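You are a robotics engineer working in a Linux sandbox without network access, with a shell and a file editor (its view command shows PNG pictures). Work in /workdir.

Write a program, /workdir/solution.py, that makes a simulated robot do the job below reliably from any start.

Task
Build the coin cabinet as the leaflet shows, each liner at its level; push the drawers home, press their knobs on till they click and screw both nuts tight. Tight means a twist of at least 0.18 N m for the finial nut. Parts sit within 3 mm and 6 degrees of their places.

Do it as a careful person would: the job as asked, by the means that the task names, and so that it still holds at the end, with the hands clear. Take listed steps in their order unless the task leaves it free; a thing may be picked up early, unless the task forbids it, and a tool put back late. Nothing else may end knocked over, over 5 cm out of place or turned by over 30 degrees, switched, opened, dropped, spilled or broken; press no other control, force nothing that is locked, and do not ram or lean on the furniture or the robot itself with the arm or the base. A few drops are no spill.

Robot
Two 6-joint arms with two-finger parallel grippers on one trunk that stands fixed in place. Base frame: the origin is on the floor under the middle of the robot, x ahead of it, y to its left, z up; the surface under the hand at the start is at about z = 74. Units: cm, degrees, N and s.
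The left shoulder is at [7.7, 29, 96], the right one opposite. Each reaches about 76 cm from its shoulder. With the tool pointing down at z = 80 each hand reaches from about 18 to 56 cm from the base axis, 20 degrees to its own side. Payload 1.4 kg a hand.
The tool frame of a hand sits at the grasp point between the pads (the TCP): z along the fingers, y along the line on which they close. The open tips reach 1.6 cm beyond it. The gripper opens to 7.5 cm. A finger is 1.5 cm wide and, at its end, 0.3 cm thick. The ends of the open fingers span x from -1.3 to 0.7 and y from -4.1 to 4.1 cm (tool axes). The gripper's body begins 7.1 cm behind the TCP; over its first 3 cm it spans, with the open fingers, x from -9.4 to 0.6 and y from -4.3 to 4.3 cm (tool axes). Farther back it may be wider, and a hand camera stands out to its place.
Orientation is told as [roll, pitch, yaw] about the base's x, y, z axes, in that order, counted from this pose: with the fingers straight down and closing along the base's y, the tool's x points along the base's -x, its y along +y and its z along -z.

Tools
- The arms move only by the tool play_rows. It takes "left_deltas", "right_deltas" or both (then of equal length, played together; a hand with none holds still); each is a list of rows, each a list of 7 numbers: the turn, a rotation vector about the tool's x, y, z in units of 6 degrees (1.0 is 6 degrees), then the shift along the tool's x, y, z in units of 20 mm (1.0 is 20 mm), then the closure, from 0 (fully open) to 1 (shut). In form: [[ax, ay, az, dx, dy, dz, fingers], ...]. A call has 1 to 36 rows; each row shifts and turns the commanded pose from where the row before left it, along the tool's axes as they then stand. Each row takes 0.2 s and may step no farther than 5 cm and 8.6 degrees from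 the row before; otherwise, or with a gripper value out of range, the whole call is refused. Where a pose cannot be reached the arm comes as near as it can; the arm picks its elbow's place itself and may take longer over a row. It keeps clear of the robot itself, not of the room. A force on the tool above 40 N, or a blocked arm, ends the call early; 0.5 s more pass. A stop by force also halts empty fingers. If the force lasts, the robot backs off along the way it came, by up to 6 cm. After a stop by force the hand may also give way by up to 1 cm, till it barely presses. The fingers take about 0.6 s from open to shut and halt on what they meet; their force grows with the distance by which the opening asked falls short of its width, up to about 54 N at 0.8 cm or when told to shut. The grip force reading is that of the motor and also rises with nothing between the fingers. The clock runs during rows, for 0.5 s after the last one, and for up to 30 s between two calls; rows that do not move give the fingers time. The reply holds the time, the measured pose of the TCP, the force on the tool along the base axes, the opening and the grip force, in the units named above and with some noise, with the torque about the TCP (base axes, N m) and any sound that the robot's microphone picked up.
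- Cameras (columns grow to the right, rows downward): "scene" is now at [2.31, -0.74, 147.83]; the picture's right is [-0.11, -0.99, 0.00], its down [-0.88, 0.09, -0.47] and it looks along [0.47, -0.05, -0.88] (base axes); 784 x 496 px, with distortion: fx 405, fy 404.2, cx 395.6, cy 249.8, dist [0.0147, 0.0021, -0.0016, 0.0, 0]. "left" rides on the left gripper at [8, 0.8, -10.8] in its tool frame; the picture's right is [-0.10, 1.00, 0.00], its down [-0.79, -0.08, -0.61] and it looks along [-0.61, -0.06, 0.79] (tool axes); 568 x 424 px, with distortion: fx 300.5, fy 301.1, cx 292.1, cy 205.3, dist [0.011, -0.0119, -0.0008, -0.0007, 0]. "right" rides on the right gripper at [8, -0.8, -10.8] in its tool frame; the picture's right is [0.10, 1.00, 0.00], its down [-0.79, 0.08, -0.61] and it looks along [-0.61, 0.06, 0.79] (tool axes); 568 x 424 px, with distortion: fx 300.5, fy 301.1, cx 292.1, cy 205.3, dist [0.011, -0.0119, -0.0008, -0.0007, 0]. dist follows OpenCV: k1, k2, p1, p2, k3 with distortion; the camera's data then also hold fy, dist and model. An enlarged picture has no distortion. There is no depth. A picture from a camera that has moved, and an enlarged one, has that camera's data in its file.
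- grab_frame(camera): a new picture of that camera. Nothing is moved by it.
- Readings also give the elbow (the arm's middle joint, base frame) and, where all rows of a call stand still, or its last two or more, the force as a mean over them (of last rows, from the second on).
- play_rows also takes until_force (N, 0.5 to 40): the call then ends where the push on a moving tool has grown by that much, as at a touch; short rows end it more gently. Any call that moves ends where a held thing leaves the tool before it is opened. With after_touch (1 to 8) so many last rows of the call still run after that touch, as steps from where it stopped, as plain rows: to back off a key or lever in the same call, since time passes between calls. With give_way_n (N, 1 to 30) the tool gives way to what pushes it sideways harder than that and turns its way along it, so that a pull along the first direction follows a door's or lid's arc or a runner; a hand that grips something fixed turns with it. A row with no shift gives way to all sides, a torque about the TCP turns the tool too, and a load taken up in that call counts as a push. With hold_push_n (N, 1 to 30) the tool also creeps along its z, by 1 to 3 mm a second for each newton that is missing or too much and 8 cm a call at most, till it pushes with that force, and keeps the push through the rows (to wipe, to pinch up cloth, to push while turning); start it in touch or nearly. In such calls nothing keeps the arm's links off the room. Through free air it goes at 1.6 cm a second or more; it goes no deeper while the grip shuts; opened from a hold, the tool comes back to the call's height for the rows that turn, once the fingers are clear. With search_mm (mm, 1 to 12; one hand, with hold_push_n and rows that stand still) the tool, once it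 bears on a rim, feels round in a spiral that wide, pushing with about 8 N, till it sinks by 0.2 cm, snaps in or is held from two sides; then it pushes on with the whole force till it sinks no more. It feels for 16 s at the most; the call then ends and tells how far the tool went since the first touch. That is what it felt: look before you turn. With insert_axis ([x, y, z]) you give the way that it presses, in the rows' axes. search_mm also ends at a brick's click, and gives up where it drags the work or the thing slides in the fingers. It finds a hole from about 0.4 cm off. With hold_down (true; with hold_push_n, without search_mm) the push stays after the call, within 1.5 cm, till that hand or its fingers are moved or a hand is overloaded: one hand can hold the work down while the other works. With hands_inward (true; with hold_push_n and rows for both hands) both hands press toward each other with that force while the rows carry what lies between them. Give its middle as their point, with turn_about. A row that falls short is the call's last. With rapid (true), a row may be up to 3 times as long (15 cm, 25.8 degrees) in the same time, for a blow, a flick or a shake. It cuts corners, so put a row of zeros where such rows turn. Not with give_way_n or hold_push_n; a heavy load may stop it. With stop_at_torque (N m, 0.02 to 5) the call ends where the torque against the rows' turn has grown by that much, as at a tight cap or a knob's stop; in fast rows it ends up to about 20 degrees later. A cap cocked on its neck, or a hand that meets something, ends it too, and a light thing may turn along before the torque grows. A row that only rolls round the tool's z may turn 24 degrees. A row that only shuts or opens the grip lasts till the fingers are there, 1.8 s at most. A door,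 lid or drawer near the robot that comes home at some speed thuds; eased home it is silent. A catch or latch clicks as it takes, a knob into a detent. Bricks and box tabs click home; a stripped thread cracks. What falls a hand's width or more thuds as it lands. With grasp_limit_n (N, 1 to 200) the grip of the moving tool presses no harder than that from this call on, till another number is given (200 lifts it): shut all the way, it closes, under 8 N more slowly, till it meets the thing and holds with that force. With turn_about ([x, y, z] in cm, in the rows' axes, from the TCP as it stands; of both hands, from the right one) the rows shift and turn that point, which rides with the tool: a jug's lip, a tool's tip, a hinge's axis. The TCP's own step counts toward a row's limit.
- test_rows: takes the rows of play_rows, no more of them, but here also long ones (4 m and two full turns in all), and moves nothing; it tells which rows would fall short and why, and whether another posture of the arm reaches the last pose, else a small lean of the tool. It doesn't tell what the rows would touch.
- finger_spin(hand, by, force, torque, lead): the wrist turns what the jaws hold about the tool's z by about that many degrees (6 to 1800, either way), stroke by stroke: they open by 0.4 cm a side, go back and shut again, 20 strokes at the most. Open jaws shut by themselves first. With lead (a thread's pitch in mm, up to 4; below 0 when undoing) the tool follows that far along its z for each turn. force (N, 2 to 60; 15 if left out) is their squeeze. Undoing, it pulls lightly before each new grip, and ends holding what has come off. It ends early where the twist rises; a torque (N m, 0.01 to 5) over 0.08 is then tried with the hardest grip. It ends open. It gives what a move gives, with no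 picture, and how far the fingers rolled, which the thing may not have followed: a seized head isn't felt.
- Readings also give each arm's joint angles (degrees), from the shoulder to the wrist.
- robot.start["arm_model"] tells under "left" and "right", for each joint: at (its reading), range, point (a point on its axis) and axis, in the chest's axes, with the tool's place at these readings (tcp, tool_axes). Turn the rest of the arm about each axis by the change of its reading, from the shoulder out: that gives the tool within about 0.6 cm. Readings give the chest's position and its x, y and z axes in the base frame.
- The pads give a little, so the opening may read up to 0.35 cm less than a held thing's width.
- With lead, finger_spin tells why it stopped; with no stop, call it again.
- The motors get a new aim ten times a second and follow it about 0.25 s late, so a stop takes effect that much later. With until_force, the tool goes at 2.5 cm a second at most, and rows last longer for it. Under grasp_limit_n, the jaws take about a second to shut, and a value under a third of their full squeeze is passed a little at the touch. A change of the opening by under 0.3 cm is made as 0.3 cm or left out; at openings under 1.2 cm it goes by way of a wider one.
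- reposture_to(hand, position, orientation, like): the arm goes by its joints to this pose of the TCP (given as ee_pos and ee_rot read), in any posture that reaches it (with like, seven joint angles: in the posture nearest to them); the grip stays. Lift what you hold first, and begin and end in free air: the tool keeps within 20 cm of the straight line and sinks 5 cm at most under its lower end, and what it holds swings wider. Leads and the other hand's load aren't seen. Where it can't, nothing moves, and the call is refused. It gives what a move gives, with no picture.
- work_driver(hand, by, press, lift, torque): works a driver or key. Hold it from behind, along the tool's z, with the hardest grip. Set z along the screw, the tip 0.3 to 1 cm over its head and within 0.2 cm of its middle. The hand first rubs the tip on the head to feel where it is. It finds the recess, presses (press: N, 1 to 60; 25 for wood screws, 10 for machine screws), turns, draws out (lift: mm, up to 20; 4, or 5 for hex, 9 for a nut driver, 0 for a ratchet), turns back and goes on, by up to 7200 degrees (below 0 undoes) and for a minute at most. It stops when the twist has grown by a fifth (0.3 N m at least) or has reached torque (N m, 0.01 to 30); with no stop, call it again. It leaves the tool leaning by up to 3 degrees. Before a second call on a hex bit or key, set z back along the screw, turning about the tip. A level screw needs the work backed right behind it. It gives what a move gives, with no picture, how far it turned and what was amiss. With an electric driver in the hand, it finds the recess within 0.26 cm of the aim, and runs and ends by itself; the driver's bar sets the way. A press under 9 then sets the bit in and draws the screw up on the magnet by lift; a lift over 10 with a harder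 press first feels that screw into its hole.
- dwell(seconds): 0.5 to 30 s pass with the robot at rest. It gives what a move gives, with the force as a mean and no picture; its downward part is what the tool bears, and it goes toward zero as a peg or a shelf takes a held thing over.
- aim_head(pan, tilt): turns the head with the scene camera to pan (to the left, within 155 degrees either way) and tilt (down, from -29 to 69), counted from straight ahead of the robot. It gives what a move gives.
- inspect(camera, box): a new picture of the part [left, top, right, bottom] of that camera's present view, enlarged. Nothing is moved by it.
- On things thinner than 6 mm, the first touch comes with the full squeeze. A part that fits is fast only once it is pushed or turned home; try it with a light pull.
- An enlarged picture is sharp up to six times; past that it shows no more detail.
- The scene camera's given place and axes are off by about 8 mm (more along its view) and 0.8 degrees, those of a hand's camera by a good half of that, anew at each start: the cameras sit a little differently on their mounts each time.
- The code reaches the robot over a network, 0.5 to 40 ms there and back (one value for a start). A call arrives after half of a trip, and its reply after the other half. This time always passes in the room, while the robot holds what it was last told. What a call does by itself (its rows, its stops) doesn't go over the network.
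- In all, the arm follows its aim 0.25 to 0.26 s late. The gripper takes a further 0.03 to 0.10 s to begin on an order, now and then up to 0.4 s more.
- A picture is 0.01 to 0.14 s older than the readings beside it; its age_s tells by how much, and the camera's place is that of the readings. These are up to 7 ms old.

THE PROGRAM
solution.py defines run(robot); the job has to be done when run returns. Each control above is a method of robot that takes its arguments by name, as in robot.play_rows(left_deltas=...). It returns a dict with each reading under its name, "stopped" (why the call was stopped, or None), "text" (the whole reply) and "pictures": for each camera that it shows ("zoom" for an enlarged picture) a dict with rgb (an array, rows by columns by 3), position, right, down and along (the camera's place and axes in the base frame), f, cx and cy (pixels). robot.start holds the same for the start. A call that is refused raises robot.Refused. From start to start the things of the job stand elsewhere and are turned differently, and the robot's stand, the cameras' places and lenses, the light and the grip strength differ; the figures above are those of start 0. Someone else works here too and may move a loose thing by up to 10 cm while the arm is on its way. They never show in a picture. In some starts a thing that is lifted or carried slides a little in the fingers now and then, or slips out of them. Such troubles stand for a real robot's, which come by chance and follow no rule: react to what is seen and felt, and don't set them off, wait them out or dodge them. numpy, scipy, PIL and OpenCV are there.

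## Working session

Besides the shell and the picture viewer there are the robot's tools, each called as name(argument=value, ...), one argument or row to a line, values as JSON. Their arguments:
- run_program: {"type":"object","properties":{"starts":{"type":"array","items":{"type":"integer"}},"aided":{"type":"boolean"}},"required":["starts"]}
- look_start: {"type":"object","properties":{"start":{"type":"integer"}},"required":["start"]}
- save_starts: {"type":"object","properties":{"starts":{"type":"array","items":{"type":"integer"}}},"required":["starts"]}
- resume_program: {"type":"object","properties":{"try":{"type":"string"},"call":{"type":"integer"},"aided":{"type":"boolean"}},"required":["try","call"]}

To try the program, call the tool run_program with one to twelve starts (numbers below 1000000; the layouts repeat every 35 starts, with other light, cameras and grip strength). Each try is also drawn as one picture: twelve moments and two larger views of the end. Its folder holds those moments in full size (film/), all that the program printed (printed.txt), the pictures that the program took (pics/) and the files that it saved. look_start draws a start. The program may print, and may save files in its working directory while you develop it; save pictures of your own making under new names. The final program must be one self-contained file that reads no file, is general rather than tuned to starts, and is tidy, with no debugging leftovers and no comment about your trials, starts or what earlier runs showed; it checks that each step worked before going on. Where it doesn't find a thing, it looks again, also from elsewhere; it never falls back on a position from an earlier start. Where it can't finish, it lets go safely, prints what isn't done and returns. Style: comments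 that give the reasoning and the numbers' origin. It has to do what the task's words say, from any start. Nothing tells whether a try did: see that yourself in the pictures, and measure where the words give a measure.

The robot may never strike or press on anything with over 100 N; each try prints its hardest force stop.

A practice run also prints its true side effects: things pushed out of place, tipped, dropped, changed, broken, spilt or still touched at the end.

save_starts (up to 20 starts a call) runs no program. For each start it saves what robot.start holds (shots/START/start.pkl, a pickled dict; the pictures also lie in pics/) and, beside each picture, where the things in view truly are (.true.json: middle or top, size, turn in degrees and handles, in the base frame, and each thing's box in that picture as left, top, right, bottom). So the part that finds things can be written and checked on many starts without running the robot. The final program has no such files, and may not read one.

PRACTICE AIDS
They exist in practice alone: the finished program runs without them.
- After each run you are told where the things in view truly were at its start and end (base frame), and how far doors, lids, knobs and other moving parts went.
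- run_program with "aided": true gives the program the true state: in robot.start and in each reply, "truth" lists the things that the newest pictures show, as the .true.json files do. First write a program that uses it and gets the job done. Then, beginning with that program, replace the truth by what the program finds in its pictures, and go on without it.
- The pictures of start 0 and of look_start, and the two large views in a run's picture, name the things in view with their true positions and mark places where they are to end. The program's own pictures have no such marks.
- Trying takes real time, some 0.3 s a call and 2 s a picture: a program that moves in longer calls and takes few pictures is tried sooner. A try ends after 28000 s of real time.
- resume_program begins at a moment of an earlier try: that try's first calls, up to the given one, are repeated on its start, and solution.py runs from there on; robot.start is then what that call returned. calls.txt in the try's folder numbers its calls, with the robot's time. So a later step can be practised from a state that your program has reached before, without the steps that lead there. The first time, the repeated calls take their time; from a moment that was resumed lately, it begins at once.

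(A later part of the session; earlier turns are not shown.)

```bash
cd /workdir; cat src/c_* src/d_* src/e_*
```

```text
# ---------------------------------------------------------------------------
# Seeing: the known shapes are laid over the pictures and pulled onto the edges in them.
# ---------------------------------------------------------------------------
class Body:
    """A part, a hand or a camera: a pose in its parent's frame and how well that is known."""
    found = True

    def __init__(self, name, shape=None, T=None, cov=None, parent=None):
        self.name, self.shape, self.parent = name, shape, parent
        self.T = np.eye(4) if T is None else T
        self.cov = spread(1, 3) if cov is None else cov

    @property
    def world(self):
        return self.T if self.parent is None else self.parent.world @ self.T

    def move_to(self, world):
        self.T = world if self.parent is None else inv(self.parent.world) @ world

    def attach(self, parent):
        world, self.parent = self.world, parent
        self.move_to(world)

    def lineage(self):
        return [self] + ([] if self.parent is None else self.parent.lineage())


def camera_pose(picture):
    axes = np.column_stack([picture['right'], picture['down'], picture['along']])
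    return pose(picture['position'], Rotation.from_matrix(axes).as_matrix())


class View:
    """One picture with its lens. The camera is a Body, so that a fit can correct it."""

    def __init__(self, picture, camera):
        self.camera = camera
        self.rgb = np.ascontiguousarray(picture['rgb'])
        self.size = np.array(self.rgb.shape[1::-1])
        self.f = np.array([picture['f'], picture.get('fy', picture['f'])], float)
        self.centre = np.array([picture['cx'], picture['cy']], float) + PIXEL_CENTRE
        self.dist = np.array(picture.get('dist', np.zeros(5)), float)
        # A soft logarithm makes an edge in shadow count like one in the light.
        self.tone = np.log(cv2.GaussianBlur(self.rgb.astype(np.float32), (0, 0), 0.7) + 25.0)
        self.usable = np.zeros(self.rgb.shape[:2], np.uint8)
        self.usable[3:-5, 3:-3] = 1

    def project(self, points):
        """Pixels and depths of points in the base frame."""
        c = at(inv(self.camera.world), points)
        depth = c[..., 2]
        x, y = (np.clip(c[..., i] / np.maximum(depth, 0.1), -2, 2) for i in (0, 1))
        k1, k2, p1, p2, k3 = self.dist
        r2 = np.minimum(x * x + y * y, 2.5)
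        radial = 1 + r2 * (k1 + r2 * (k2 + r2 * k3))
        xd = x * radial + 2 * p1 * x * y + p2 * (r2 + 2 * x * x)
        yd = y * radial + p1 * (r2 + 2 * y * y) + 2 * p2 * x * y
        return np.stack([xd, yd], -1) * self.f + self.centre, depth

    def rays(self, pixels):
        K = np.array([[self.f[0], 0, self.centre[0]], [0, self.f[1], self.centre[1]], [0, 0, 1]])
        xy = cv2.undistortPoints(np.asarray(pixels, float).reshape(-1, 1, 2), K, self.dist)[:, 0]
        return unit(np.c_[xy, np.ones(len(xy))]) @ self.camera.world[:3, :3].T

    def on_level(self, pixels, z):
        """Where the rays through these pixels meet the level z."""
        d, eye = self.rays(pixels), self.camera.world[:3, 3]
        return eye + d * ((z - eye[2]) / d[:, 2:])

    def shows(self, pixels):
        px = np.rint(pixels).astype(int)
        ok = np.all((px >= 0) & (px < self.size), axis=-1)
        px = np.clip(px, 0, self.size - 1)
        return ok & (self.usable[px[..., 1], px[..., 0]] > 0)

    def cover(self, points):
        """Leave out the part of the picture that a solid with these corners takes up."""
        fill_hull(self.usable, self.project(points)[0], 0)

    def cover_balls(self, centres, radii):
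        sight = unit(centres - self.camera.world[:3, 3])
        u = unit(np.cross(sight, self.camera.world[:3, 1]))
        angles = np.linspace(0, 2 * np.pi, 10, endpoint=False)[:, None, None]
        pixels, depths = self.project(centres + (1.1 * radii + 0.2)[:, None] * (np.cos(angles) * u + np.sin(angles) * np.cross(sight, u)))
        for k in np.flatnonzero(depths.min(0) > 1):
            fill_hull(self.usable, pixels[:, k], 0)

    def sample(self, image, pixels):
        grid = np.asarray(pixels, np.float32)
        shape = grid.shape[:-1]
        grid = grid.reshape(shape[0], -1, 2)
        out = cv2.remap(image, grid[..., 0], grid[..., 1], cv2.INTER_LINEAR, borderMode=cv2.BORDER_REPLICATE)
        return out.reshape(shape + image.shape[2:])


def hidden(points, eye, bodies):
    """Which points are cut off from the eye by a solid of one of the bodies."""
    out = np.zeros(len(points), bool)
    start = points + 0.04 * unit(eye - points)
    for body in bodies:
        back = inv(body.world)
        p = at(back, start)
        d = at(back, eye) - p
        d[np.abs(d) < 1e-9] = 1e-9
        lo, hi = body.shape.bounds
        a, b = (lo - p) / d, (hi - p) / d
        near = np.flatnonzero(~out & (np.maximum(np.minimum(a, b).max(1), 0) < np.minimum(np.maximum(a, b).min(1), 1)))
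        if len(near):
            p, d = p[near, None], d[near, None]
            a, b = (body.shape.lo + 0.005 - p) / d, (body.shape.hi - 0.005 - p) / d
            out[near] = (np.maximum(np.minimum(a, b).max(2), 0) < np.minimum(np.maximum(a, b).min(2), 1)).any(1)
    return out


class Trace:
    """The visible outline of one body in one view, with the picture's edges across it."""

    def __init__(self, view, body, blockers, reach):
        self.view, self.body, self.reach = view, body, reach
        T, eye = body.world, view.camera.world[:3, 3]
        local, along = body.shape.outline(at(inv(T), eye))
        points = at(T, local)
        px, depth = view.project(points)
        step = view.project(at(T, local + 0.02 * along))[0] - px
        length = np.linalg.norm(step, axis=1)
        per_cm = view.f[0] / np.maximum(depth, 1)
        # Edges seen end on tell nothing, and samples nearer than 3 pixels tell the same.
        keep = (depth > 2) & view.shows(px) & (length > 0.005 * per_cm)
        share = np.minimum(length / 0.02 * body.shape.step / 3.0, 1)
        keep &= np.diff(np.floor(np.cumsum(share)), prepend=0) > 0
        self.index = np.flatnonzero(keep)
        blockers = [b for b in blockers if b is not body or not isinstance(b.shape, Turned)]
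        if len(self.index):
            self.index = self.index[~hidden(points[self.index], eye, blockers)]
        self.local, self.pixels = local[self.index], px[self.index]
        self.noise = np.hypot(EDGE_NOISE, SHAPE_ERROR * per_cm[self.index])
        self.count = len(self.index)
        if self.count:
            tangent = unit(step[self.index])
            self.normal = tangent[:, ::-1] * (1, -1)
            if reach:
                self.read_edges(tangent)

    def read_edges(self, tangent):
        view = self.view
        across = np.arange(-self.reach - 3, self.reach + 4)
        line = self.pixels[:, None] + across[:, None] * self.normal[:, None]
        strip = line[:, :, None] + np.arange(-2, 3)[:, None] * tangent[:, None, None]
        tone = view.sample(view.tone, strip).mean(2)
        slope = (tone[:, 2:] - tone[:, :-2]) / 2
        grey = slope.mean(2, keepdims=True)
        # A change of hue counts more than one of brightness, which grain and shadows also make.
        power = np.sqrt(grey[..., 0] ** 2 + 2 * ((slope - grey) ** 2).sum(2))
        left, mid, right = power[:, 1:-3], power[:, 2:-2], power[:, 3:-1]
        crisp = mid - 0.7 * np.minimum(power[:, :-4], power[:, 4:])
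        peak = (mid > left) & (mid >= right) & view.shows(line[:, 3:-3])
        self.strength = np.where(peak, np.clip((crisp - 0.006) / 0.03, 0, 1), 0)
        self.offset = across[3:-3] + 0.5 * (left - right) / np.minimum(left - 2 * mid + right, -1e-9) * peak

    def moved(self):
        """How far each sample now lies across its edge from where the picture was read."""
        return ((self.view.project(at(self.body.world, self.local))[0] - self.pixels) * self.normal).sum(1)

    def slopes(self, free):
        """Derivatives of moved() by the twists of the free bodies."""
        view = self.view
        points = at(self.body.world, self.local)
        cam = view.camera.world
        c = at(inv(cam), points)
        n = self.normal * view.f
        g = (np.c_[n, -(n * c[:, :2]).sum(1) / c[:, 2]] / c[:, 2:]) @ cam[:3, :3].T
        J = np.zeros((self.count, 6 * len(free)))
        carried, carrying = self.body.lineage(), view.camera.lineage()
        for i, body in enumerate(free):
            sign = (body in carried) - (body in carrying)
            if sign:
                axes = np.eye(3) if body.parent is None else body.parent.world[:3, :3]
                J[:, 6 * i:6 * i + 6] = sign * np.c_[g @ axes, np.cross(points - body.world[:3, 3], g) @ axes]
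        return J

    def match(self, width):
        """Per sample, the way to the likeliest edge within about width pixels, and its weight."""
        way = self.offset - self.moved()[:, None]
        merit = self.strength * np.exp(-0.5 * (way / width) ** 2)
        best = merit.argmax(1)
        rows = np.arange(self.count)
        return way[rows, best], merit[rows, best]

    def commit(self):
        """Forget all edges but the ones on which the samples lie now."""
        way = np.abs(self.offset - self.moved()[:, None]) + 99 * (self.strength == 0)
        self.strength = self.strength * ((way == way.min(1, keepdims=True)) & (way < 1.2 + self.noise[:, None]))


def coarse_search(traces, free, prior, rng):
    """The twist, drawn from the prior, under which most samples fall on edges."""
    J = np.vstack([t.slopes(free) for t in traces])
    reach = traces[0].reach
    strength = np.vstack([t.strength for t in traces]).astype(np.float32)
    pick = rng.permutation(len(J))[:500]
    J, strength = J[pick], strength[pick]
    root = np.linalg.cholesky(prior)
    # Search along the few directions of the prior that move the outline most.
    _, gain, basis = np.linalg.svd(J @ root / math.sqrt(len(J)), full_matrices=False)
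    basis = basis[gain > 0.5]
    if not len(basis):
        return np.zeros(len(prior))
    gain = gain[:len(basis)]
    A = (J @ root @ basis.T).astype(np.float32)
    rows = np.arange(len(J))[:, None] * (2 * reach + 3)
    draws = rng.normal(size=(len(basis), 2500)) * 1.3
    draws[:, 0] = 0
    for width in np.geomspace(max(reach / 8, 1.2), 1.0, 5):
        ridge = np.zeros_like(strength)
        for k in range(-int(3 * width), int(3 * width) + 1):
            moved = np.roll(strength, k, 1)
            moved[:, :max(k, 0)] = moved[:, moved.shape[1] + min(k, 0):] = 0
            ridge = np.maximum(ridge, moved * math.exp(-0.5 * (k / width) ** 2))
        ridge = np.pad(ridge, ((0, 0), (1, 1))).ravel()
        cols = np.clip(np.rint(A @ draws.astype(np.float32)).astype(int) + reach + 1, 0, 2 * reach + 2)
        score = ridge[rows + cols].mean(0) - 0.002 * (draws ** 2).sum(0)
        elite = draws[:, np.argsort(-score)[:40]]
        draws = np.repeat(elite, 25, 1)
        draws += rng.normal(size=draws.shape) * np.minimum(0.7 * width / gain, 0.6)[:, None]
        draws[:, ::25] = elite
    return root @ basis.T @ elite[:, 0]


def doubt_of(bodies):
    return block_diag(*[b.cov + 1e-12 * np.eye(6) for b in bodies])


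def set_poses(bodies, poses):
    for body, T in zip(bodies, poses):
        body.T = T


def nudge_all(bodies, twist):
    for i, body in enumerate(bodies):
        body.T = nudged(body.T, twist[6 * i:6 * i + 6])


def refine(traces, free, start, widths):
    """Least squares on the traces' matches, and on the free bodies' poses as they were at the start.

    Each free body gets its new covariance as .found_cov.
    """
    info = np.linalg.inv(doubt_of(free))
    for width in widths:
        off = np.concatenate([gap(b.T, T) for b, T in zip(free, start)])
        H, pull = info.copy(), -info @ off
        for t in traces:
            way, weight = t.match(width)
            J = t.slopes(free)
            # Neighbouring samples share their errors: a trace counts as 30 samples at most.
            weight = weight * min(1, 30 / t.count) / t.noise ** 2
            H += J.T @ (J * weight[:, None])
            pull += J.T @ (way * weight)
        nudge_all(free, np.linalg.solve(H, pull))
    cov = np.linalg.inv(H)
    for i, body in enumerate(free):
        body.found_cov = cov[6 * i:6 * i + 6, 6 * i:6 * i + 6]


def fit(views, seen, free, blockers, searches=None, start=None):
    """Correct the poses of the free bodies so that the seen ones lie on the views' edges.

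    searches lists pairs like (seen, free) for which a coarse search comes first. The free bodies' doubts
    are counted from start, or else from where they are. Returns the traces.
    """
    rng = np.random.default_rng(0)
    start = start or [b.T for b in free]

    def trace(bodies, reach):
        traces = [Trace(v, b, blockers, reach) for v in views for b in bodies]
        return [t for t in traces if t.count >= 3]

    for shown, moved in [(seen, free)] if searches is None else searches:
        traces = trace(shown, 0)
        if traces:
            J = np.vstack([t.slopes(moved) for t in traces])
            doubt = np.percentile(np.sqrt(((J @ doubt_of(moved)) * J).sum(1)), 85)
            if doubt > 1.0:
                traces = trace(shown, int(np.clip(3 * doubt + 2, 5, 70)))
                nudge_all(moved, coarse_search(traces, moved, doubt_of(moved), rng))
    for widths in ((2.5, 2.0, 1.5), (1.5, 1.0, 1.0, 0.8, 0.8)):
        traces = trace(seen, 6)
        refine(traces, free, start, widths)
    return traces


def support(traces, bodies):
    """The share of the bodies' visible outline that lies on edges, and the number of samples that do."""
    good = total = 0
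    for t in traces:
        if t.body in bodies:
            way, weight = t.match(0.7 + 0.7 * t.noise[:, None])
            good, total = good + int(((np.abs(way) < 0.8 + t.noise) & (weight > 0.15)).sum()), total + t.count
    return good / max(total, 1), good
# ---------------------------------------------------------------------------
# The arm's geometry, reduced from robot.start["arm_model"]. Joint vectors here are
# (azimuth, shoulder, elbow, wrist pitch, wrist yaw, roll) in degrees, the last two
# counted from a straight wrist with the camera under it. All functions take many at once.
# ---------------------------------------------------------------------------
SHOULDER_OUT, UPPER_ARM, FOREARM, FOREARM_BEND, WRIST_LINK = 2.0, 26.4, 25.22, 13.76, 7.4
TCP_FROM_WRIST = np.array([4.4, 0.0, 16.64])
JOINT_LOW = np.array([-100, -88, 2, -88, -88, -118.0])
JOINT_HIGH = np.array([100, 118, 175, 88, 88, 118.0])


def skeleton(q, base):
    """Shoulder, elbow, forearm's end, wrist centre and wrist motor as (..., 5, 3), and the tool's pose."""
    azimuth, shoulder, elbow, pitch, yaw, roll = np.moveaxis(np.radians(q), -1, 0)[..., None]
    out = np.cos(azimuth) * EX + np.sin(azimuth) * EY
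    across = np.cos(azimuth) * EY - np.sin(azimuth) * EX

    def leaning(angle):
        return np.sin(angle) * out + np.cos(angle) * EZ

    link, under = leaning(shoulder + elbow + pitch), leaning(shoulder + elbow + pitch + np.pi / 2)
    steps = [base + SHOULDER_OUT * out, UPPER_ARM * leaning(shoulder),
             FOREARM * leaning(shoulder + elbow - math.radians(FOREARM_BEND)), WRIST_LINK * link, -4.5 * under]
    joints = np.cumsum(np.stack(steps, -2), -2)
    z = np.cos(yaw) * link + np.sin(yaw) * across
    side = np.cos(yaw) * across - np.sin(yaw) * link
    T = np.zeros(np.shape(q)[:-1] + (4, 4))
    T[..., :3, 0] = np.cos(roll) * under + np.sin(roll) * side
    T[..., :3, 1] = np.cos(roll) * side - np.sin(roll) * under
    T[..., :3, 2] = z
    T[..., :3, 3] = joints[..., 3, :] + T[..., :3, :3] @ TCP_FROM_WRIST
    T[..., 3, 3] = 1
    return joints, T


def posture(T, base, offsets=0):
    """Joint readings for tool poses, and how many degrees they keep from the limits (< 0: beyond)."""
    x, z = T[..., :3, 0], T[..., :3, 2]
    wrist = T[..., :3, 3] - T[..., :3, :3] @ TCP_FROM_WRIST - base
    azimuth = np.arctan2(wrist[..., 1], wrist[..., 0])
    c, s = np.cos(azimuth), np.sin(azimuth)
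    yaw = np.arcsin(np.clip(c * z[..., 1] - s * z[..., 0], -1, 1))
    lean = np.arctan2(c * z[..., 0] + s * z[..., 1], z[..., 2]) % (2 * np.pi)
    x_out, x_across = c * x[..., 0] + s * x[..., 1], c * x[..., 1] - s * x[..., 0]
    x_link = np.sin(lean) * x_out + np.cos(lean) * x[..., 2]
    roll = np.arctan2(np.cos(yaw) * x_across - np.sin(yaw) * x_link, np.cos(lean) * x_out - np.sin(lean) * x[..., 2])
    r = np.hypot(wrist[..., 0], wrist[..., 1]) - SHOULDER_OUT - WRIST_LINK * np.sin(lean)
    h = wrist[..., 2] - WRIST_LINK * np.cos(lean)
    cos_bend = (r * r + h * h - UPPER_ARM ** 2 - FOREARM ** 2) / (2 * UPPER_ARM * FOREARM)
    bend = np.arccos(np.clip(cos_bend, -1, 1))
    shoulder = np.arctan2(r, h) - np.arctan2(FOREARM * np.sin(bend), UPPER_ARM + FOREARM * np.cos(bend))
    elbow = bend + math.radians(FOREARM_BEND)
    q = np.degrees(np.stack([azimuth, shoulder, elbow, lean - shoulder - elbow, yaw, roll], -1)) - offsets
    slack = np.minimum(q - JOINT_LOW, JOINT_HIGH - q).min(-1)
    # Near full stretch a centimetre of reach counts like 5 degrees of a joint.
    return q, np.minimum(slack, 5 * (UPPER_ARM + FOREARM - np.hypot(r, h)))


def line(A, B, step=1.0, angle=5.0):
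    """Poses from A (left out) straight to B, no farther apart than step (cm) and angle."""
    distance, turned = apart(A, B)
    n = max(1, math.ceil(distance / step), math.ceil(turned / angle))
    d = gap(B, A)
    return [nudged(A, d * i / n) for i in range(1, n + 1)]
# ---------------------------------------------------------------------------
# Finding things with no idea where they are: the head's pictures are redrawn as seen from
# straight above, and each part's upper face is tried at every place and turn.
# ---------------------------------------------------------------------------
MAP_CORNER, MAP_SIZE, MAP_STEP, POOL = np.array([12.0, -64.0]), (720, 1280), 0.1, 4
# Colours as log(red / green), log(blue / green) and log(green), less those of the table top,
# which takes out the light's and the camera's cast.
COLOURS = {'mahogany': (0.37, 0.0, -0.72), 'tray': (-0.13, 0.2, 0.0), 'green': (-0.76, -0.05, -0.27),
           'red': (0.73, 0.19, -0.9), 'blue': (-0.53, 0.75, -0.57), 'orange': (0.34, -0.47, -0.38)}
# For each kind: the height of the face that is searched for, and its colour.
FACES = {'left tray': (TRAY_HEIGHT, 'tray'), 'right tray': (TRAY_HEIGHT, 'tray'), 'plinth': (PLINTH_HEIGHT, 'mahogany'),
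         'top': (TOP_THICKNESS, 'mahogany'), 'left side': (SIDE_HEIGHT, 'mahogany'), 'right side': (SIDE_HEIGHT, 'mahogany'),
         'back': (11.5, None), 'drawer': (1.2, None), 'board': (4.0, 'mahogany'),
         **{colour: (0.55, colour) for colour in WELL_RADII}}


def log_colour(rgb):
    red, green, blue = np.moveaxis(np.log(np.asarray(rgb, np.float32) + 4), -1, 0)
    return np.stack([red - green, blue - green, green], -1)


def likeness(colour, name):
    return np.exp(-0.5 * (((colour - np.float32(COLOURS[name])) / np.float32((0.1, 0.1, 0.5))) ** 2).sum(-1))


def cell_of(xy):
    return (np.asarray(xy)[..., :2] - MAP_CORNER) / MAP_STEP


def fill_hull(image, pixels, value=1):
    """Paint the convex hull of (column, row) points."""
    hull = cv2.convexHull(np.rint(np.clip(pixels, -5000, 5000) * 8).astype(np.int32))
    cv2.fillConvexPoly(image, hull, value, cv2.LINE_8, 3)


class Overview:
    """The head camera's pictures of the whole table, coarsest first."""

    def __init__(self, views):
        self.views, self.eye = views, views[0].camera.world[:3, 3]
        self.maps, self.table = {}, 0
        colour = self.from_above(TABLE_Z)[::5, ::5].reshape(-1, 3)
        wood = (colour[:, 0] > 0.15) & (colour[:, 0] < 0.55) & (colour[:, 1] < -0.25) & (colour[:, 2] > 4.2)
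        self.maps, self.table = {}, np.median(colour[wood], 0)

    def from_above(self, level):
        level = round(level, 1)
        if level not in self.maps:
            # The way from the table into a picture is smooth: it is worked out at every 8th cell.
            cells = np.moveaxis(np.mgrid[3.5:MAP_SIZE[0]:8, 3.5:MAP_SIZE[1]:8], 0, -1)
            points = np.dstack([cells * MAP_STEP + MAP_CORNER, np.full(cells.shape[:2], level)])
            rgb = np.zeros(MAP_SIZE + (3,), np.uint8)
            for view in self.views:
                pixels = cv2.resize(view.project(points)[0].astype(np.float32), MAP_SIZE[::-1])
                shown = cv2.remap(view.usable, pixels, None, cv2.INTER_NEAREST) > 0
                np.copyto(rgb, view.sample(view.rgb, pixels), where=shown[..., None])
            self.maps[level] = np.where(rgb.any(2, keepdims=True), log_colour(rgb) - self.table, np.float32(0))
        return self.maps[level]

    def flattened(self, points, level):
        """The cells, as (column, row), on which points fall in the view from above."""
        return cell_of(self.eye + (points - self.eye) * ((level - self.eye[2]) / (points[:, 2:] - self.eye[2])))[:, ::-1]

    def layers(self, level, material):
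        """Pooled maps of edges in 8 directions, then of the material, then of its absence."""
        colour = self.from_above(level)
        smooth = cv2.GaussianBlur(colour * np.float32((1.5, 1.5, 1)), (0, 0), 1.0)
        dx, dy = (cv2.Sobel(smooth, -1, *order, scale=1 / 8) for order in ((0, 1), (1, 0)))
        xx, yy, xy = ((a * b) @ np.ones(3, np.float32) for a, b in ((dx, dx), (dy, dy), (dx, dy)))
        layers = []
        for k in range(8):
            c, s = math.cos(k * np.pi / 8), math.sin(k * np.pi / 8)
            across, along = s * s * xx - 2 * s * c * xy + c * c * yy, c * c * xx + 2 * s * c * xy + s * s * yy
            edge = np.clip((np.sqrt(np.abs(across)) - np.sqrt(np.abs(along)) - 0.015) / 0.04, 0, 1)
            layers.append(cv2.dilate(edge, np.ones((7, 7))))
        like = cv2.blur(likeness(colour, material), (5, 5)) if material else 0 * xx
        return np.rint(100 * np.array(layers + [like, 1 - like])[:, ::POOL, ::POOL]).astype(np.int16)

    def guesses(self, kind, foot, yaws, count, near=None):
        """The poses at which the kind's upper face matches best, within near = (point, radius)."""
        shape, (height, material) = SHAPES[kind], FACES[kind]
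        on_face = np.flatnonzero(np.abs(shape.points[:, 2] - height) < 1e-6)
        on_face = on_face[np.linspace(0, len(on_face) - 1, 90).astype(int)]
        lo, hi = shape.points[on_face, :2].min(0), shape.points[on_face, :2].max(0)
        inset = np.minimum(0.8, (hi - lo) / 2)
        rim = np.array([(a, b) for a in np.linspace(0, 1, 9) for b in np.linspace(0, 1, 9) if {a, b} & {0, 1}])
        spots = np.vstack([shape.points[on_face, :2], lo + inset + rim * (hi - lo - 2 * inset), lo - 0.8 + rim * (hi - lo + 1.6)])
        headings = np.arctan2(shape.along[on_face, 1], shape.along[on_face, 0])
        pad = 66
        layers = np.pad(self.layers(foot + height, material), ((0, 0), (pad, pad), (pad, pad)))
        rows, columns = np.array(MAP_SIZE) // POOL
        scores = np.zeros((len(yaws), rows, columns), np.int16)
        for score, yaw in zip(scores, np.radians(yaws)):
            cells = np.rint(spots @ turn(yaw * EZ)[:2, :2].T / (MAP_STEP * POOL)).astype(int) + pad
            which = np.r_[np.rint((headings + yaw) * 8 / np.pi).astype(int) % 8, [8] * len(rim), [9] * len(rim)]
            for k, (i, j) in zip(which, cells):
                score += layers[k, i:i + rows, j:j + columns]
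        places = np.moveaxis(np.mgrid[:rows, :columns], 0, -1) * MAP_STEP * POOL + MAP_CORNER
        if near is not None:
            scores[:, np.linalg.norm(places - near[0][:2], axis=-1) > near[1]] = 0
        found = []
        for _ in range(count):
            k, i, j = np.unravel_index(scores.argmax(), scores.shape)
            found.append(flat_pose(*places[i, j], foot, yaws[k]))
            scores[np.abs(wrap(yaws - yaws[k])) < 15, max(i - 4, 0):i + 5, max(j - 4, 0):j + 5] = 0
        return found

    def coloured(self, part):
        """Whether a liner has its own colour; the other parts are told apart by their shapes."""
        if part.kind not in WELL_RADII:
            return True
        spots = [(x, y, 0.55) for x in (-3.5, -0.8, 0.8, 3.5) for y in (-4.5, -1.7, 1.7, 4.5)]
        view = self.views[0]
        colour = log_colour(view.sample(view.rgb, view.project(at(part.world, spots))[0])) - self.table
        return max(WELL_RADII, key=lambda name: likeness(colour, name).sum()) == part.kind

    def brass(self, level, known):
        """How much each cell looks like brass: as red as the table, far less blue, not dark, and none of the known bodies."""
        colour = cv2.GaussianBlur(self.from_above(level), (0, 0), 0.8)
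        mask = np.clip((-colour[..., 1] - 0.15) / 0.2, 0, 1) * np.clip((0.3 - colour[..., 0]) / 0.08, 0, 1)
        mask *= colour[..., 2] > -1.2
        # The glints are white; they lie inside the patches.
        mask = cv2.morphologyEx(mask, cv2.MORPH_CLOSE, cv2.getStructuringElement(cv2.MORPH_ELLIPSE, (7, 7)))
        for body in known:
            for lo, hi in zip(body.shape.lo, body.shape.hi):
                fill_hull(mask, self.flattened(at(body.world, corners(lo - 0.1, hi + 0.1)), level), 0)
        return mask

    def silhouette(self, body, level, corner, size):
        patch = np.zeros(size, np.float32)
        ring = np.array([(math.cos(a), math.sin(a), 0) for a in np.linspace(0, 2 * np.pi, 16, endpoint=False)])
        rings = [self.flattened(at(body.world, r * ring + z * EZ), level) - corner[::-1] for z, r in body.shape.profile]
        for a, b in zip(rings, rings[1:]):
            fill_hull(patch, np.vstack([a, b]))
        return patch

    def explain(self, mask, level, body):
        """Shift a round part onto the brass near it. Returns how well they agree, from 0 to 1."""
        corner = np.rint(self.flattened(at(body.T, [(0, 0, 0.8)]), level)[0, ::-1]).astype(int) - 30
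        patch = self.silhouette(body, level, corner, (61, 61))
        window = cv2.getRectSubPix(mask, (77, 77), tuple(float(c) for c in corner[::-1] + 30))
        # Brass just outside of the silhouette speaks against it as much as a gap inside.
        halo = cv2.dilate(patch, cv2.getStructuringElement(cv2.MORPH_ELLIPSE, (13, 13))) - patch
        inside, outside = (cv2.matchTemplate(window, image, cv2.TM_CCORR) for image in (patch, halo))
        _, agreement, _, (j, i) = cv2.minMaxLoc(inside / (patch.sum() + outside))
        body.T = shifted(body.T, (np.array([i, j, 8]) - 8) * MAP_STEP)
        return agreement


def sheet_corners(view, table):
    """The leaflet's corners in the picture, clockwise from the top left: the topmost large white patch."""
    colour = log_colour(cv2.blur(view.rgb, (2, 2))) - table
    white = (colour[..., 1] > 0.25) & (colour[..., 2] > -0.1) & (np.abs(colour[..., 0] + 0.15) < 0.2) & (view.usable > 0)
    white = cv2.morphologyEx(white.astype(np.uint8), cv2.MORPH_OPEN, np.ones((3, 3)))
    outlines = cv2.findContours(cv2.dilate(white, np.ones((2, 2))), cv2.RETR_EXTERNAL, cv2.CHAIN_APPROX_SIMPLE)[0]
    large = [o for o in outlines if cv2.contourArea(o) > 3000]
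    if not large:
        return None
    hull = cv2.convexHull(min(large, key=lambda o: o[:, 0, 1].min()))
    quad = cv2.approxPolyN(hull.astype(np.float32), 4).reshape(4, 2)
    return quad[np.argsort(np.arctan2(*(quad - quad.mean(0)).T[::-1]))]


# The leaflet is an A3 sheet that leans back by 30 degrees. The parts boxes of its steps 4 to 7
# show each level's liner at these places, in cm from the top left corner.
SHEET, SHEET_LEAN = (42.0, 29.7), 30
LINER_ICONS = ((29.2, 3.9), (37.3, 3.9), (4.9, 12.6), (13.0, 12.6))


def liner_order(view, quad):
    """The liners' colours from the lowest drawer up; quad holds the sheet's corners in the view."""
    H = cv2.getPerspectiveTransform(np.float32([(0, 0), (1, 0), (1, 1), (0, 1)]) * np.float32(SHEET), np.float32(quad))
    # Hue and strength of the printed colours against the white paper, as in log_colour.
    prints = {'green': (-0.7, -0.2), 'red': (1.0, 0.0), 'blue': (-0.5, 0.55), 'orange': (0.55, -0.7)}
    match = []
    for icon in LINER_ICONS:
        spots = np.dstack(np.meshgrid(np.linspace(-1.1, 0.9, 21), np.linspace(-0.8, 0.8, 17))) + icon
        colour = log_colour(view.sample(view.rgb, cv2.perspectiveTransform(spots, H))).reshape(-1, 3)
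        tint = colour[:, :2] - np.median(colour[:, :2], 0)
        tint = tint[np.argsort(-np.linalg.norm(tint, axis=1))[:25]].mean(0)
        match.append(unit(list(prints.values())) @ unit(tint))
    levels, colours = linear_sum_assignment(match, maximize=True)
    sure = np.array(match)[levels, colours].min() > 0.6
    return [list(prints)[k] for k in colours] if sure else None
```

```bash
cd /workdir; cat src/f_* src/g_*
```

```text
# ---------------------------------------------------------------------------
# Keeping clear: the arm is a cloud of balls (x, y, z, radius), the room a set of boxes.
# The hand's sizes come from the data sheet and from its outline in the head's camera.
# ---------------------------------------------------------------------------
FULL_OPENING, FINGERTIP = 7.5, 1.6
# A finger is a wedge with a flat inner face. Per z of the tool: x from, x to, thickness.
FINGER = np.array([(-6.5, -9.4, 1.0, 2.7), (-5, -9.2, 0.9, 2.4), (-4, -6.2, 0.85, 2.0), (-3, -4.6, 0.8, 1.5),
                   (-1.5, -3.2, 0.72, 0.9), (0, -2.1, 0.68, 0.55), (FINGERTIP, -0.8, 0.65, 0.3)])
TRAVEL_MARGIN = 1.3     # cm; the soft arm trails its path by up to a centimetre
JOINT_REACH = np.array([0.75, 0.75, 0.65, 0.4, 0.3, 0.2])    # cm that a degree of each joint moves the hand


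def finger_balls():
    balls = []
    for z in 1.45 - np.cumsum(np.r_[0, np.linspace(0.3, 0.8, 14)]):
        lo, hi, thickness = (np.interp(z, FINGER[:, 0], FINGER[:, k]) for k in (1, 2, 3))
        r = thickness / 2
        balls += [(x, r, z, r) for x in spaced(lo + r, hi - r, max(0.5, 1.5 * r))]
        if r > 0.4:
            balls += [(x, thickness - 0.2, z, 0.2) for x in (lo + 0.2, hi - 0.2)]
    return np.array(balls)


def palm_balls():
    rail = [(x, y, -7.5, 1.25) for x in spaced(-8.5, 0.2, 1.5) for y in spaced(-3.6, 3.6, 1.5)]
    motor = [(-4.4, 0, z, 3.1) for z in (-10.5, -12.5, -14.5)] + [(-8.2, y, -9.6, 1.7) for y in both(0.7)]
    camera = [(x, 0, -12.3, 1.9) for x in (0, 2.2, 4.4, 6.6)] + [(9.0, y, -12.1, 2.1) for y in both(0.8)]
    return np.array(rail + motor + camera)


FINGER_BALLS, PALM_BALLS = finger_balls(), palm_balls()
# The links' balls as weights on the skeleton's points, and their radii with a margin.
LINK_WEIGHTS = np.vstack([np.linspace(a, b, n + 1)[1:] for a, b, n in zip(np.eye(5), np.eye(5)[1:], (6, 7, 2, 1))])
LINK_RADII = np.repeat([5.0, 4.8, 4.2, 4.0], (6, 7, 2, 1))
# The robot's own parts: the plate that carries the arms, the head's mast and the arms' feet. The robot cuts
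# a move short where these balls round the hand would meet them; the sizes are those that test_rows tells.
PLATE, MAST = ((-25, 16.5), both(43.6), (79, 86.5)), ((-10, 9), both(9), (60, 155))
TRUNK = Body('trunk', slab(*PLATE))
for spans in (MAST, ((-1, 13), (23, 37), (86, 103)), ((-1, 13), (-37, -23), (86, 103))):
    TRUNK.shape.solid(*spans)
GUARD_BALLS = np.array([(x, k * y, z, r) for k in both(1) for x, y, z, r in (
    (0, 3.6, 1.8, 1.2), (-1.1, 3.4, -2, 2.6), (-0.6, 5.1, -5.5, 2.2), (-7.2, 4.1, -6.6, 3.2), (-4.5, 0, -11.8, 2.8), (8.4, 0, -12, 2.1))])


def hand_balls(opening):
    finger = FINGER_BALLS + (0, opening / 2, 0, 0)
    return np.vstack([finger, finger * (1, -1, 1, 1), PALM_BALLS])


def skin(body, frame):
    """Points on the faces of the body's boxes, as balls in the given frame."""
    points = []
    for lo, hi in zip(body.shape.lo, body.shape.hi):
        grid = np.stack(np.meshgrid(*[spaced(a, b, 1.2) for a, b in zip(lo, hi)]), -1).reshape(-1, 3)
        points.append(grid[((grid == lo) | (grid == hi)).any(1)])
    points = at(inv(frame) @ body.world, np.vstack(points))
    return np.c_[points, np.zeros(len(points))]


def placed(balls, T):
    """The balls' centres at each of the poses, as (poses, balls, 3)."""
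    return balls[:, :3] @ np.swapaxes(T[:, :3, :3], 1, 2) + T[:, None, :3, 3]


def clearance(centres, radii, bodies, cap=TRAVEL_MARGIN):
    """For each set of centres, the least gap between its balls and the bodies, up to cap."""
    points, radius = centres.reshape(-1, 3), np.tile(radii, len(centres))
    low, high = np.ascontiguousarray(points.T) - radius - cap, np.ascontiguousarray(points.T) + radius + cap
    lowest, highest = low.min(1), high.max(1)
    gaps = np.full(len(points), cap)
    for body in bodies:
        T = body.world
        box = at(T, body.shape.corners)
        lo, hi = box.min(0), box.max(0)
        if np.all(lowest < hi) and np.all(highest > lo):
            near = np.flatnonzero(np.all(low < hi[:, None], 0) & np.all(high > lo[:, None], 0))
            if len(near):
                distance = box_distance(at(inv(T), points[near]), body.shape.lo, body.shape.hi).min(1)
                gaps[near] = np.minimum(gaps[near], distance - radius[near])
    return gaps.reshape(centres.shape[:2]).min(1)


class Limb:
    """An arm's geometry, with what the cameras have shown about the errors of its readings.

    The errors are a twist of the arm's base (cm, radians), a fixed offset of each joint and a
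    second offset of each that changes as the arm moves (degrees). Postures are readings.
    """
    DRIFT = np.array([0.08, 0.12, 0.12, 0.35, 0.35, 0.35])

    def __init__(self, side):
        self.side, self.base = side, np.array([6.0, 30.0 * side, 96.0])
        self.errors = np.zeros(18)
        self.doubt = block_diag(spread((1.2, 1.2, 0.6), 0.8), np.diag(np.r_[[0.5] * 3, [2.5] * 3, self.DRIFT] ** 2))
        self.q, self.opening, self.other = np.zeros(6), FULL_OPENING, None
        # After mishaps: how much more room the trunk is given (cm), and the postures in which they came about.
        self.shyness, self.taboos = 0.0, []

    def mounting(self, errors):
        return nudged(pose(self.base), errors[:6]) @ pose(-self.base)

    def forward(self, q, errors=None):
        """The skeleton's points and the tool's pose as they truly are at the readings q."""
        errors = self.errors if errors is None else errors
        joints, T = skeleton(q + errors[6:12] + errors[12:], self.base)
        return at(self.mounting(errors), joints), self.mounting(errors) @ T

    def backward(self, T):
        return posture(inv(self.mounting(self.errors)) @ T, self.base, self.errors[6:12] + self.errors[12:])

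    def balls(self):
        """The whole arm where it is now, without the small balls of the fingers' upper corners."""
        joints, T = self.forward(self.q)
        hand = hand_balls(self.opening)
        hand = hand[hand[:, 3] != 0.2]
        return np.vstack([at(T, hand[:, :3]), LINK_WEIGHTS @ joints]), np.r_[hand[:, 3], LINK_RADII]

    def room(self, q, bodies, opening, cargo=None, wary=True):
        """The clearance at each posture from the bodies and, if wary, from the other arm."""
        joints, T = self.forward(q)
        hand = hand_balls(opening) if cargo is None else np.vstack([hand_balls(opening), cargo])
        centres, radii = np.hstack([placed(hand, T), LINK_WEIGHTS @ joints]), np.r_[hand[:, 3], LINK_RADII]
        room = np.minimum(clearance(centres, radii, bodies), clearance(placed(GUARD_BALLS, T), GUARD_BALLS[:, 3] + self.shyness, [TRUNK]))
        if wary:
            theirs, sizes = self.other.balls()
            reach = radii + sizes.max() + TRAVEL_MARGIN
            i, j = np.nonzero(np.all((centres > theirs.min(0) - reach[:, None]) & (centres < theirs.max(0) + reach[:, None]), 2))
            if len(i):
                np.minimum.at(room, i, (cdist(centres[i, j], theirs) - sizes).min(1) - radii[j] - 0.7)
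        return room

    def unlucky(self, q):
        """How much each posture is like those in which the present step has failed, 1 for each that it equals."""
        return sum(np.exp(-np.sum(((q - taboo) / (10, 10, 10, 20, 20, 20)) ** 2, -1)) for taboo in self.taboos) + 0 * q[..., 0]

    def route(self, goal, bodies, opening, cargo=None, upright=None):
        """Postures that lead from here to the goal through free air, or None.

        upright is a direction in the tool's frame that has to stay within 25 degrees of straight up.
        """
        ends = np.array([self.q, goal])
        end_places, end_room = self.forward(ends)[1][:, :3, 3], self.room(ends, bodies, opening, cargo)

        def free(q):
            T = self.forward(q)[1]
            # The full margin is asked for only away from the two ends, which may be tight.
            need = np.minimum((end_room + slope * cdist(T[:, :3, 3], end_places)).min(1), margin) - 0.05
            level = upright is None or (T[:, 2, :3] @ upright > math.cos(math.radians(25)))
            return (self.room(q, bodies, opening, cargo) >= need) & level

        def advance(a, b):
            """The farthest posture on the way from a to b that can be come to, and whether it is b."""
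            q = spaced(a * JOINT_REACH, b * JOINT_REACH, 0.8) / JOINT_REACH
            for i in range(1, len(q), 12):
                good = free(q[i:i + 12])
                if not good.all():
                    return q[max(0, i + good.argmin() - 3)], False
            return b, True

        def grow(tree, target):
            """A tree is a list of ways from its root; the one that ends nearest to the target is carried on."""
            way = tree[cdist([target * JOINT_REACH], [w[-1] * JOINT_REACH for w in tree]).argmin()]
            end, arrived = advance(way[-1], target)
            if np.abs(end - way[-1]).max() > 0.1:
                tree += [way + [(way[-1] + end) / 2], way + [(way[-1] + end) / 2, end]]
                way = tree[-1]
            return way, arrived

        def sample(scatter):
            """A posture near the straight way, with the hand drawn back and raised."""
            while True:
                q = ends[0] + np.clip(rng.uniform(-0.3, 1.3), 0, 1) * (ends[1] - ends[0]) + scatter * rng.normal(size=6)
                T = self.forward(q)[1]
                if upright is not None:
                    T[:3, :3] = shortest_turn(T[:3, :3] @ upright, EZ) @ T[:3, :3]
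                inward = unit((self.base - T[:3, 3]) * (1, 1, 0))
                q, slack = self.backward(shifted(T, rng.random(3) ** 2 @ [22 * EZ, -10 * T[:3, 2], 15 * inward]))
                if slack > 2 or rng.random() < 0.02:
                    return np.clip(q, JOINT_LOW + 2, JOINT_HIGH - 2)

        slope, margin = 0.2, TRAVEL_MARGIN
        if advance(*ends)[1]:
            return ends
        # Two trees grow from the ends, by turns toward a random posture and toward each other.
        rng, trees = np.random.default_rng(0), [[[q]] for q in ends]
        for i in range(600):
            if i == 80:
                slope, margin = 0.05, 0.7 * TRAVEL_MARGIN
            mine = grow(trees[i % 2], sample(min(i / 6, 25)))[0]
            theirs, met = grow(trees[1 - i % 2], mine[-1])
            if met:
                rest, way = (mine + theirs[::-1])[::1 - 2 * (i % 2)], [ends[0]]
                while len(rest) > 1:
                    rest = rest[next(k for k in range(len(rest) - 1, 0, -1) if k == 1 or advance(rest[0], rest[k])[1]):]
                    way.append(rest[0])
                return np.array(way)
        return None
# ---------------------------------------------------------------------------
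# Driving an arm
# ---------------------------------------------------------------------------
TIPS = ((0, 0, FINGERTIP), (0, 0, -2), (-2, 0, 0))      # points that span the pads


class Trouble(Exception):
    """Something did not go as planned; the step may be tried again."""


def finger_outline():
    """The edges of the open fingers that the hand's own camera sees against the room."""
    s = Shape()
    s.step = 0.1
    inner = [(-3.933, 0, -3), (-2.987, 0, -1.5), (-2.06, 0, 0), (-0.652, 0, 1.6), (0.519, 0, 1.6)]
    outer = [(0.519 + 0.046 * (FINGERTIP - z), y, z) for z, y in
             ((1.6, 0.203), (0.3, 0.412), (-1, 0.557), (-2.3, 0.981), (-3.6, 1.481), (-4.9, 1.949))]
    for hand, chain in itertools.product(both(1), (inner, outer)):
        points = (np.array(chain) + (0, 3.805, 0)) * (1, hand, 1)
            s.edge(a, b)
    return s


def read_pose(reply, name):
    R = Rotation.from_euler('xyz', reply[name + '_ee_rot'], degrees=True).as_matrix()
    return pose(reply[name + '_ee_pos'], R @ np.diag([-1.0, 1, -1]))


class Arm(Limb):
    # N m for each degree by which a joint is held off its aim, from pressing on the table.
    STIFFNESS = np.array([5.0, 6.0, 5.0, 0.5, 0.32, 0.19])

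    def __init__(self, robot, name, side):
        super().__init__(side)
        self.robot, self.name, self.closure = robot, name, 0.0
        self.held, self.grip, self.heard = None, None, ''
        self.tool = Body(name + ' hand')
        self.q = self.aim = posture(read_pose(robot.start, name), self.base)[0]
        self.read(robot.start)
        # The camera's true place on the hand shows in where it sees the fingers.
        picture = robot.start['pictures'][name]
        self.camera = Body(name + ' camera', None, inv(read_pose(robot.start, name)) @ camera_pose(picture),
                           spread(0.5, 0.5), self.tool)
        dark = np.clip(picture['rgb'].max(2, keepdims=True), 55, 120).repeat(3, 2)
        fit([View({**picture, 'rgb': dark}, self.camera)], [Body('fingers', finger_outline(), parent=self.tool)],
            [self.camera], [])

    def read(self, reply):
        q = posture(read_pose(reply, self.name), self.base)[0]
        kept = np.r_[np.ones(12), np.full(6, math.exp(-np.abs(q - self.q) @ JOINT_REACH / 40))]
        self.errors = self.errors * kept
        self.doubt = self.doubt * np.outer(kept, kept) + np.diag((1 - kept ** 2) * np.r_[np.zeros(12), self.DRIFT ** 2])
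        self.q, self.opening = q, reply[self.name + '_opening']
        self.force = np.array(reply.get(self.name + '_mean force', reply[self.name + '_wrist_force']))
        self.torque = np.array(reply[self.name + '_torque'])
        self.tool.T = self.forward(q)[1]

    def expect(self):
        """Make ready for a fit: how unsure the hand's pose is. Returns its slopes by the errors."""
        T = self.tool.T = self.forward(self.q)[1]
        J = np.array([gap(self.forward(self.q, self.errors + 1e-4 * e)[1], T) for e in np.eye(18)]).T / 1e-4
        self.doubt[12:, 12:] += np.diag((0.25 * self.DRIFT) ** 2)
        self.tool.cov = J @ self.doubt @ J.T
        return J

    def learn(self, J):
        """Carry the pose that a fit found for the hand over into the errors (a Kalman step)."""
        gain = self.doubt @ J.T @ np.linalg.inv(self.tool.cov)
        self.errors = self.errors + gain @ gap(self.tool.T, self.forward(self.q)[1])
        self.doubt = self.doubt - gain @ (self.tool.cov - self.tool.found_cov) @ gain.T
        self.tool.T = self.forward(self.q)[1]

    def view(self, points=None):
        """A picture from the hand's camera, enlarged round the points if there are any."""
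        if points is None:
            view = self.wide = View(self.robot.grab_frame(camera=self.name)['pictures'][self.name], self.camera)
        else:
            view = enlarged(self.robot, self.name, self.wide, points)
        solids = [corners((-9.4, -4.5, -8.5), (1.1, 4.5, -6.5))]
        for hand, pair in itertools.product(both(1), zip(FINGER, FINGER[1:])):
            solids.append([(x, hand * (self.opening / 2 + y), z) for z, lo, hi, t in pair for x in (lo, hi) for y in (0, t)])
        for solid in solids:
            view.cover(at(self.tool.T, solid))
        view.usable = cv2.erode(view.usable, np.ones((5, 5)))
        view.cover_balls(*self.other.balls())
        return view

    def rows(self, aims):
        T = skeleton(np.vstack([self.aim, aims]), self.base)[1]
        steps = [inv(A) @ B for A, B in zip(T, T[1:])]
        self.aim = np.array(aims[-1])
        return [[float(v) for v in (*np.degrees(rotvec(D)) / 6, *D[:3, 3] / 2, self.closure)] for D in steps]

    def holds(self):
        """Whether the fingers are still as far apart as the held part is wide; the pads give by up to 0.35 cm."""
        return self.held is not None and self.opening > max(self.grip.width - 0.4, self.grip.width / 3)

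    def heed(self, reply):
        """Take in the readings after a move. Returns why it was stopped, if it was."""
        self.read(reply)
        self.other.read(reply)
        self.heard += str(reply.get('heard', ''))
        # A row that is out of reach also ends the call.
        stopped = reply['stopped'] or next((f'fell short in {why}' for key, why in reply.items() if 'out of reach' in key), None)
        if stopped:
            self.aim = self.q
            self.shyness += 0.5 * ("robot's body" in stopped)
        return stopped

    def play(self, aims, **options):
        """Run through the aims, one a row. A stop is trouble, unless the held part has only shifted in the fingers."""
        while len(aims):
            stopped, done = self.heed(self.robot.play_rows(**{self.name + '_deltas': self.rows(aims[:36])}, **options)), 36
            if stopped:
                row = re.search(r'row (\d+).*left the tool', stopped)
                if not (row and self.holds()):
                    raise Trouble(f'the {self.name} arm {stopped}')
                done = int(row[1])
            aims = np.vstack([self.paced([aims[done - 1]], 6), *aims[done:]]) if stopped else aims[done:]

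    def twist(self, way, torque):
        """Turn through the postures, one a row, from where the hand is. Returns whether the torque grew by so much."""
        self.aim = way[0]
        stopped = self.heed(self.robot.play_rows(**{self.name + '_deltas': self.rows(way[1:])}, stop_at_torque=torque))
        if stopped and 'torque' not in stopped:
            raise Trouble(f'the {self.name} arm {stopped}')
        return bool(stopped)

    def paced(self, way, speed, start=None):
        """Aims, one a row, that run from the present aim through the postures at speed (cm/s)."""
        way = np.vstack([self.aim if start is None else start, way])
        fine = np.vstack([way[:1]] + [np.linspace(a, b, 2 + int(np.abs(b - a).max()))[1:] for a, b in zip(way, way[1:])])
        T = skeleton(fine, self.base)[1]
        shift = np.linalg.norm(np.diff(T[:, :3, 3], axis=0), axis=1)
        angle = np.degrees(Rotation.from_matrix(T[1:, :3, :3] @ np.swapaxes(T[:-1, :3, :3], 1, 2)).magnitude())
        # A row lasts 0.2 s and may turn by 8.6 degrees. The first and last rows are shorter.
        clock = np.r_[0, np.cumsum(np.maximum(shift / (0.2 * speed), angle / min(8, speed)) + 1e-9)]
        for n in itertools.count(1):
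            share = np.minimum(1, np.minimum(np.arange(1, n + 1), np.arange(n, 0, -1)) / 2.5)
            if share.sum() >= clock[-1]:
                times = np.cumsum(share) * clock[-1] / share.sum()
                return np.array([np.interp(times, clock, joint) for joint in fine.T]).T

    def follow(self, way, speed=18):
        """Run through the postures in free air, slowing down at each so as not to cut its corner."""
        # At rest in free air a joint stays within its friction of the aim; if not, the aim is misjudged.
        if np.any(np.abs(self.aim - self.q) > (0.7, 0.9, 0.9, 1.5, 1.5, 1.5)):
            self.aim = self.q
        aims = np.vstack([self.aim] + [self.paced([b], speed, a) for a, b in zip([self.aim, *way], way)])
        try:
            self.play(aims[1:])
        except Trouble:
            # The way that it came is known to be free.
            k = (np.abs(aims - self.q) @ JOINT_REACH).argmin()
            if k > 1 and (self.holds() or not self.held):
                self.play(self.paced(aims[max(k - 4, 0):k - 1][::-1], 6))
            raise

    def relax(self):
        """Take the aim back to where the arm is, so that it presses on nothing."""
        self.play(self.paced([self.q], 6))

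    def reach(self, poses):
        q, slack = self.backward(np.array(poses))
        if np.min(slack) < -1:
            raise Trouble(f'the {self.name} arm cannot reach there')
        return q

    def slide(self, T, speed=6):
        """Go straight to the pose, keeping the lag by which the arm now trails its aim."""
        self.play(self.paced(self.reach(line(self.tool.T, T)) + self.aim - self.q, speed))

    def miss(self, T, points):
        """How far the worst of the points (in the tool's frame) lies from where T would put it."""
        return np.linalg.norm(at(T, points) - at(self.tool.T, points), axis=1).max()

    def settle(self, T, points=TIPS, within=0.07, tries=6):
        """Creep onto the pose. The joints stick and slip by a millimetre, so this takes a few goes."""
        if self.miss(T, points) > 5:
            raise Trouble(f'the {self.name} hand is far from where it should be')
        if self.miss(T, points) > 0.5:
            self.slide(T)
        for _ in range(tries):
            if self.miss(T, points) < within:
                break
            self.play(self.paced([self.aim + 0.7 * (self.reach(T) - self.q)], 6))

    def lead(self, force, point):
        """By how much the aim has to lead for the hand to exert the force (N) at a point."""
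        T, local = self.tool.T, at(inv(self.tool.T), point)
        moves = (at_many(self.forward(self.q + 1e-3 * np.eye(6))[1], local) - at(T, local)) / math.radians(1e-3)
        return moves @ force / 100 / self.STIFFNESS

    def softness(self, direction, point):
        """By how many cm the point gives way for each newton along the direction."""
        ahead = self.forward(self.q + self.lead(direction, point))[1]
        return (at(ahead @ inv(self.tool.T), point) - point) @ direction

    def open_to(self, opening, **options):
        self.closure = float(np.clip(1 - opening / FULL_OPENING, 0, 1))
        self.play([self.aim], **options)


def at_many(T, point):
    return T[:, :3, :3] @ point + T[:, :3, 3]


def enlarged(robot, name, view, points):
    """A new picture of that part of the view in which the points lie."""
    pixels = np.clip(view.project(np.asarray(points))[0], 0, view.size)
    middle, span = (pixels.max(0) + pixels.min(0)) / 2, np.ptp(pixels, axis=0)
    # Enlarging stays sharp up to six times.
    half = view.size * np.clip((span / view.size).max() + 0.02, 1 / 6, 1) / 2
    middle = np.clip(middle, half, view.size - half)
    box = [int(c) for c in (*(middle - half), *(middle + half))]
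    return View(robot.inspect(camera=name, box=box)['pictures']['zoom'], view.camera)
```

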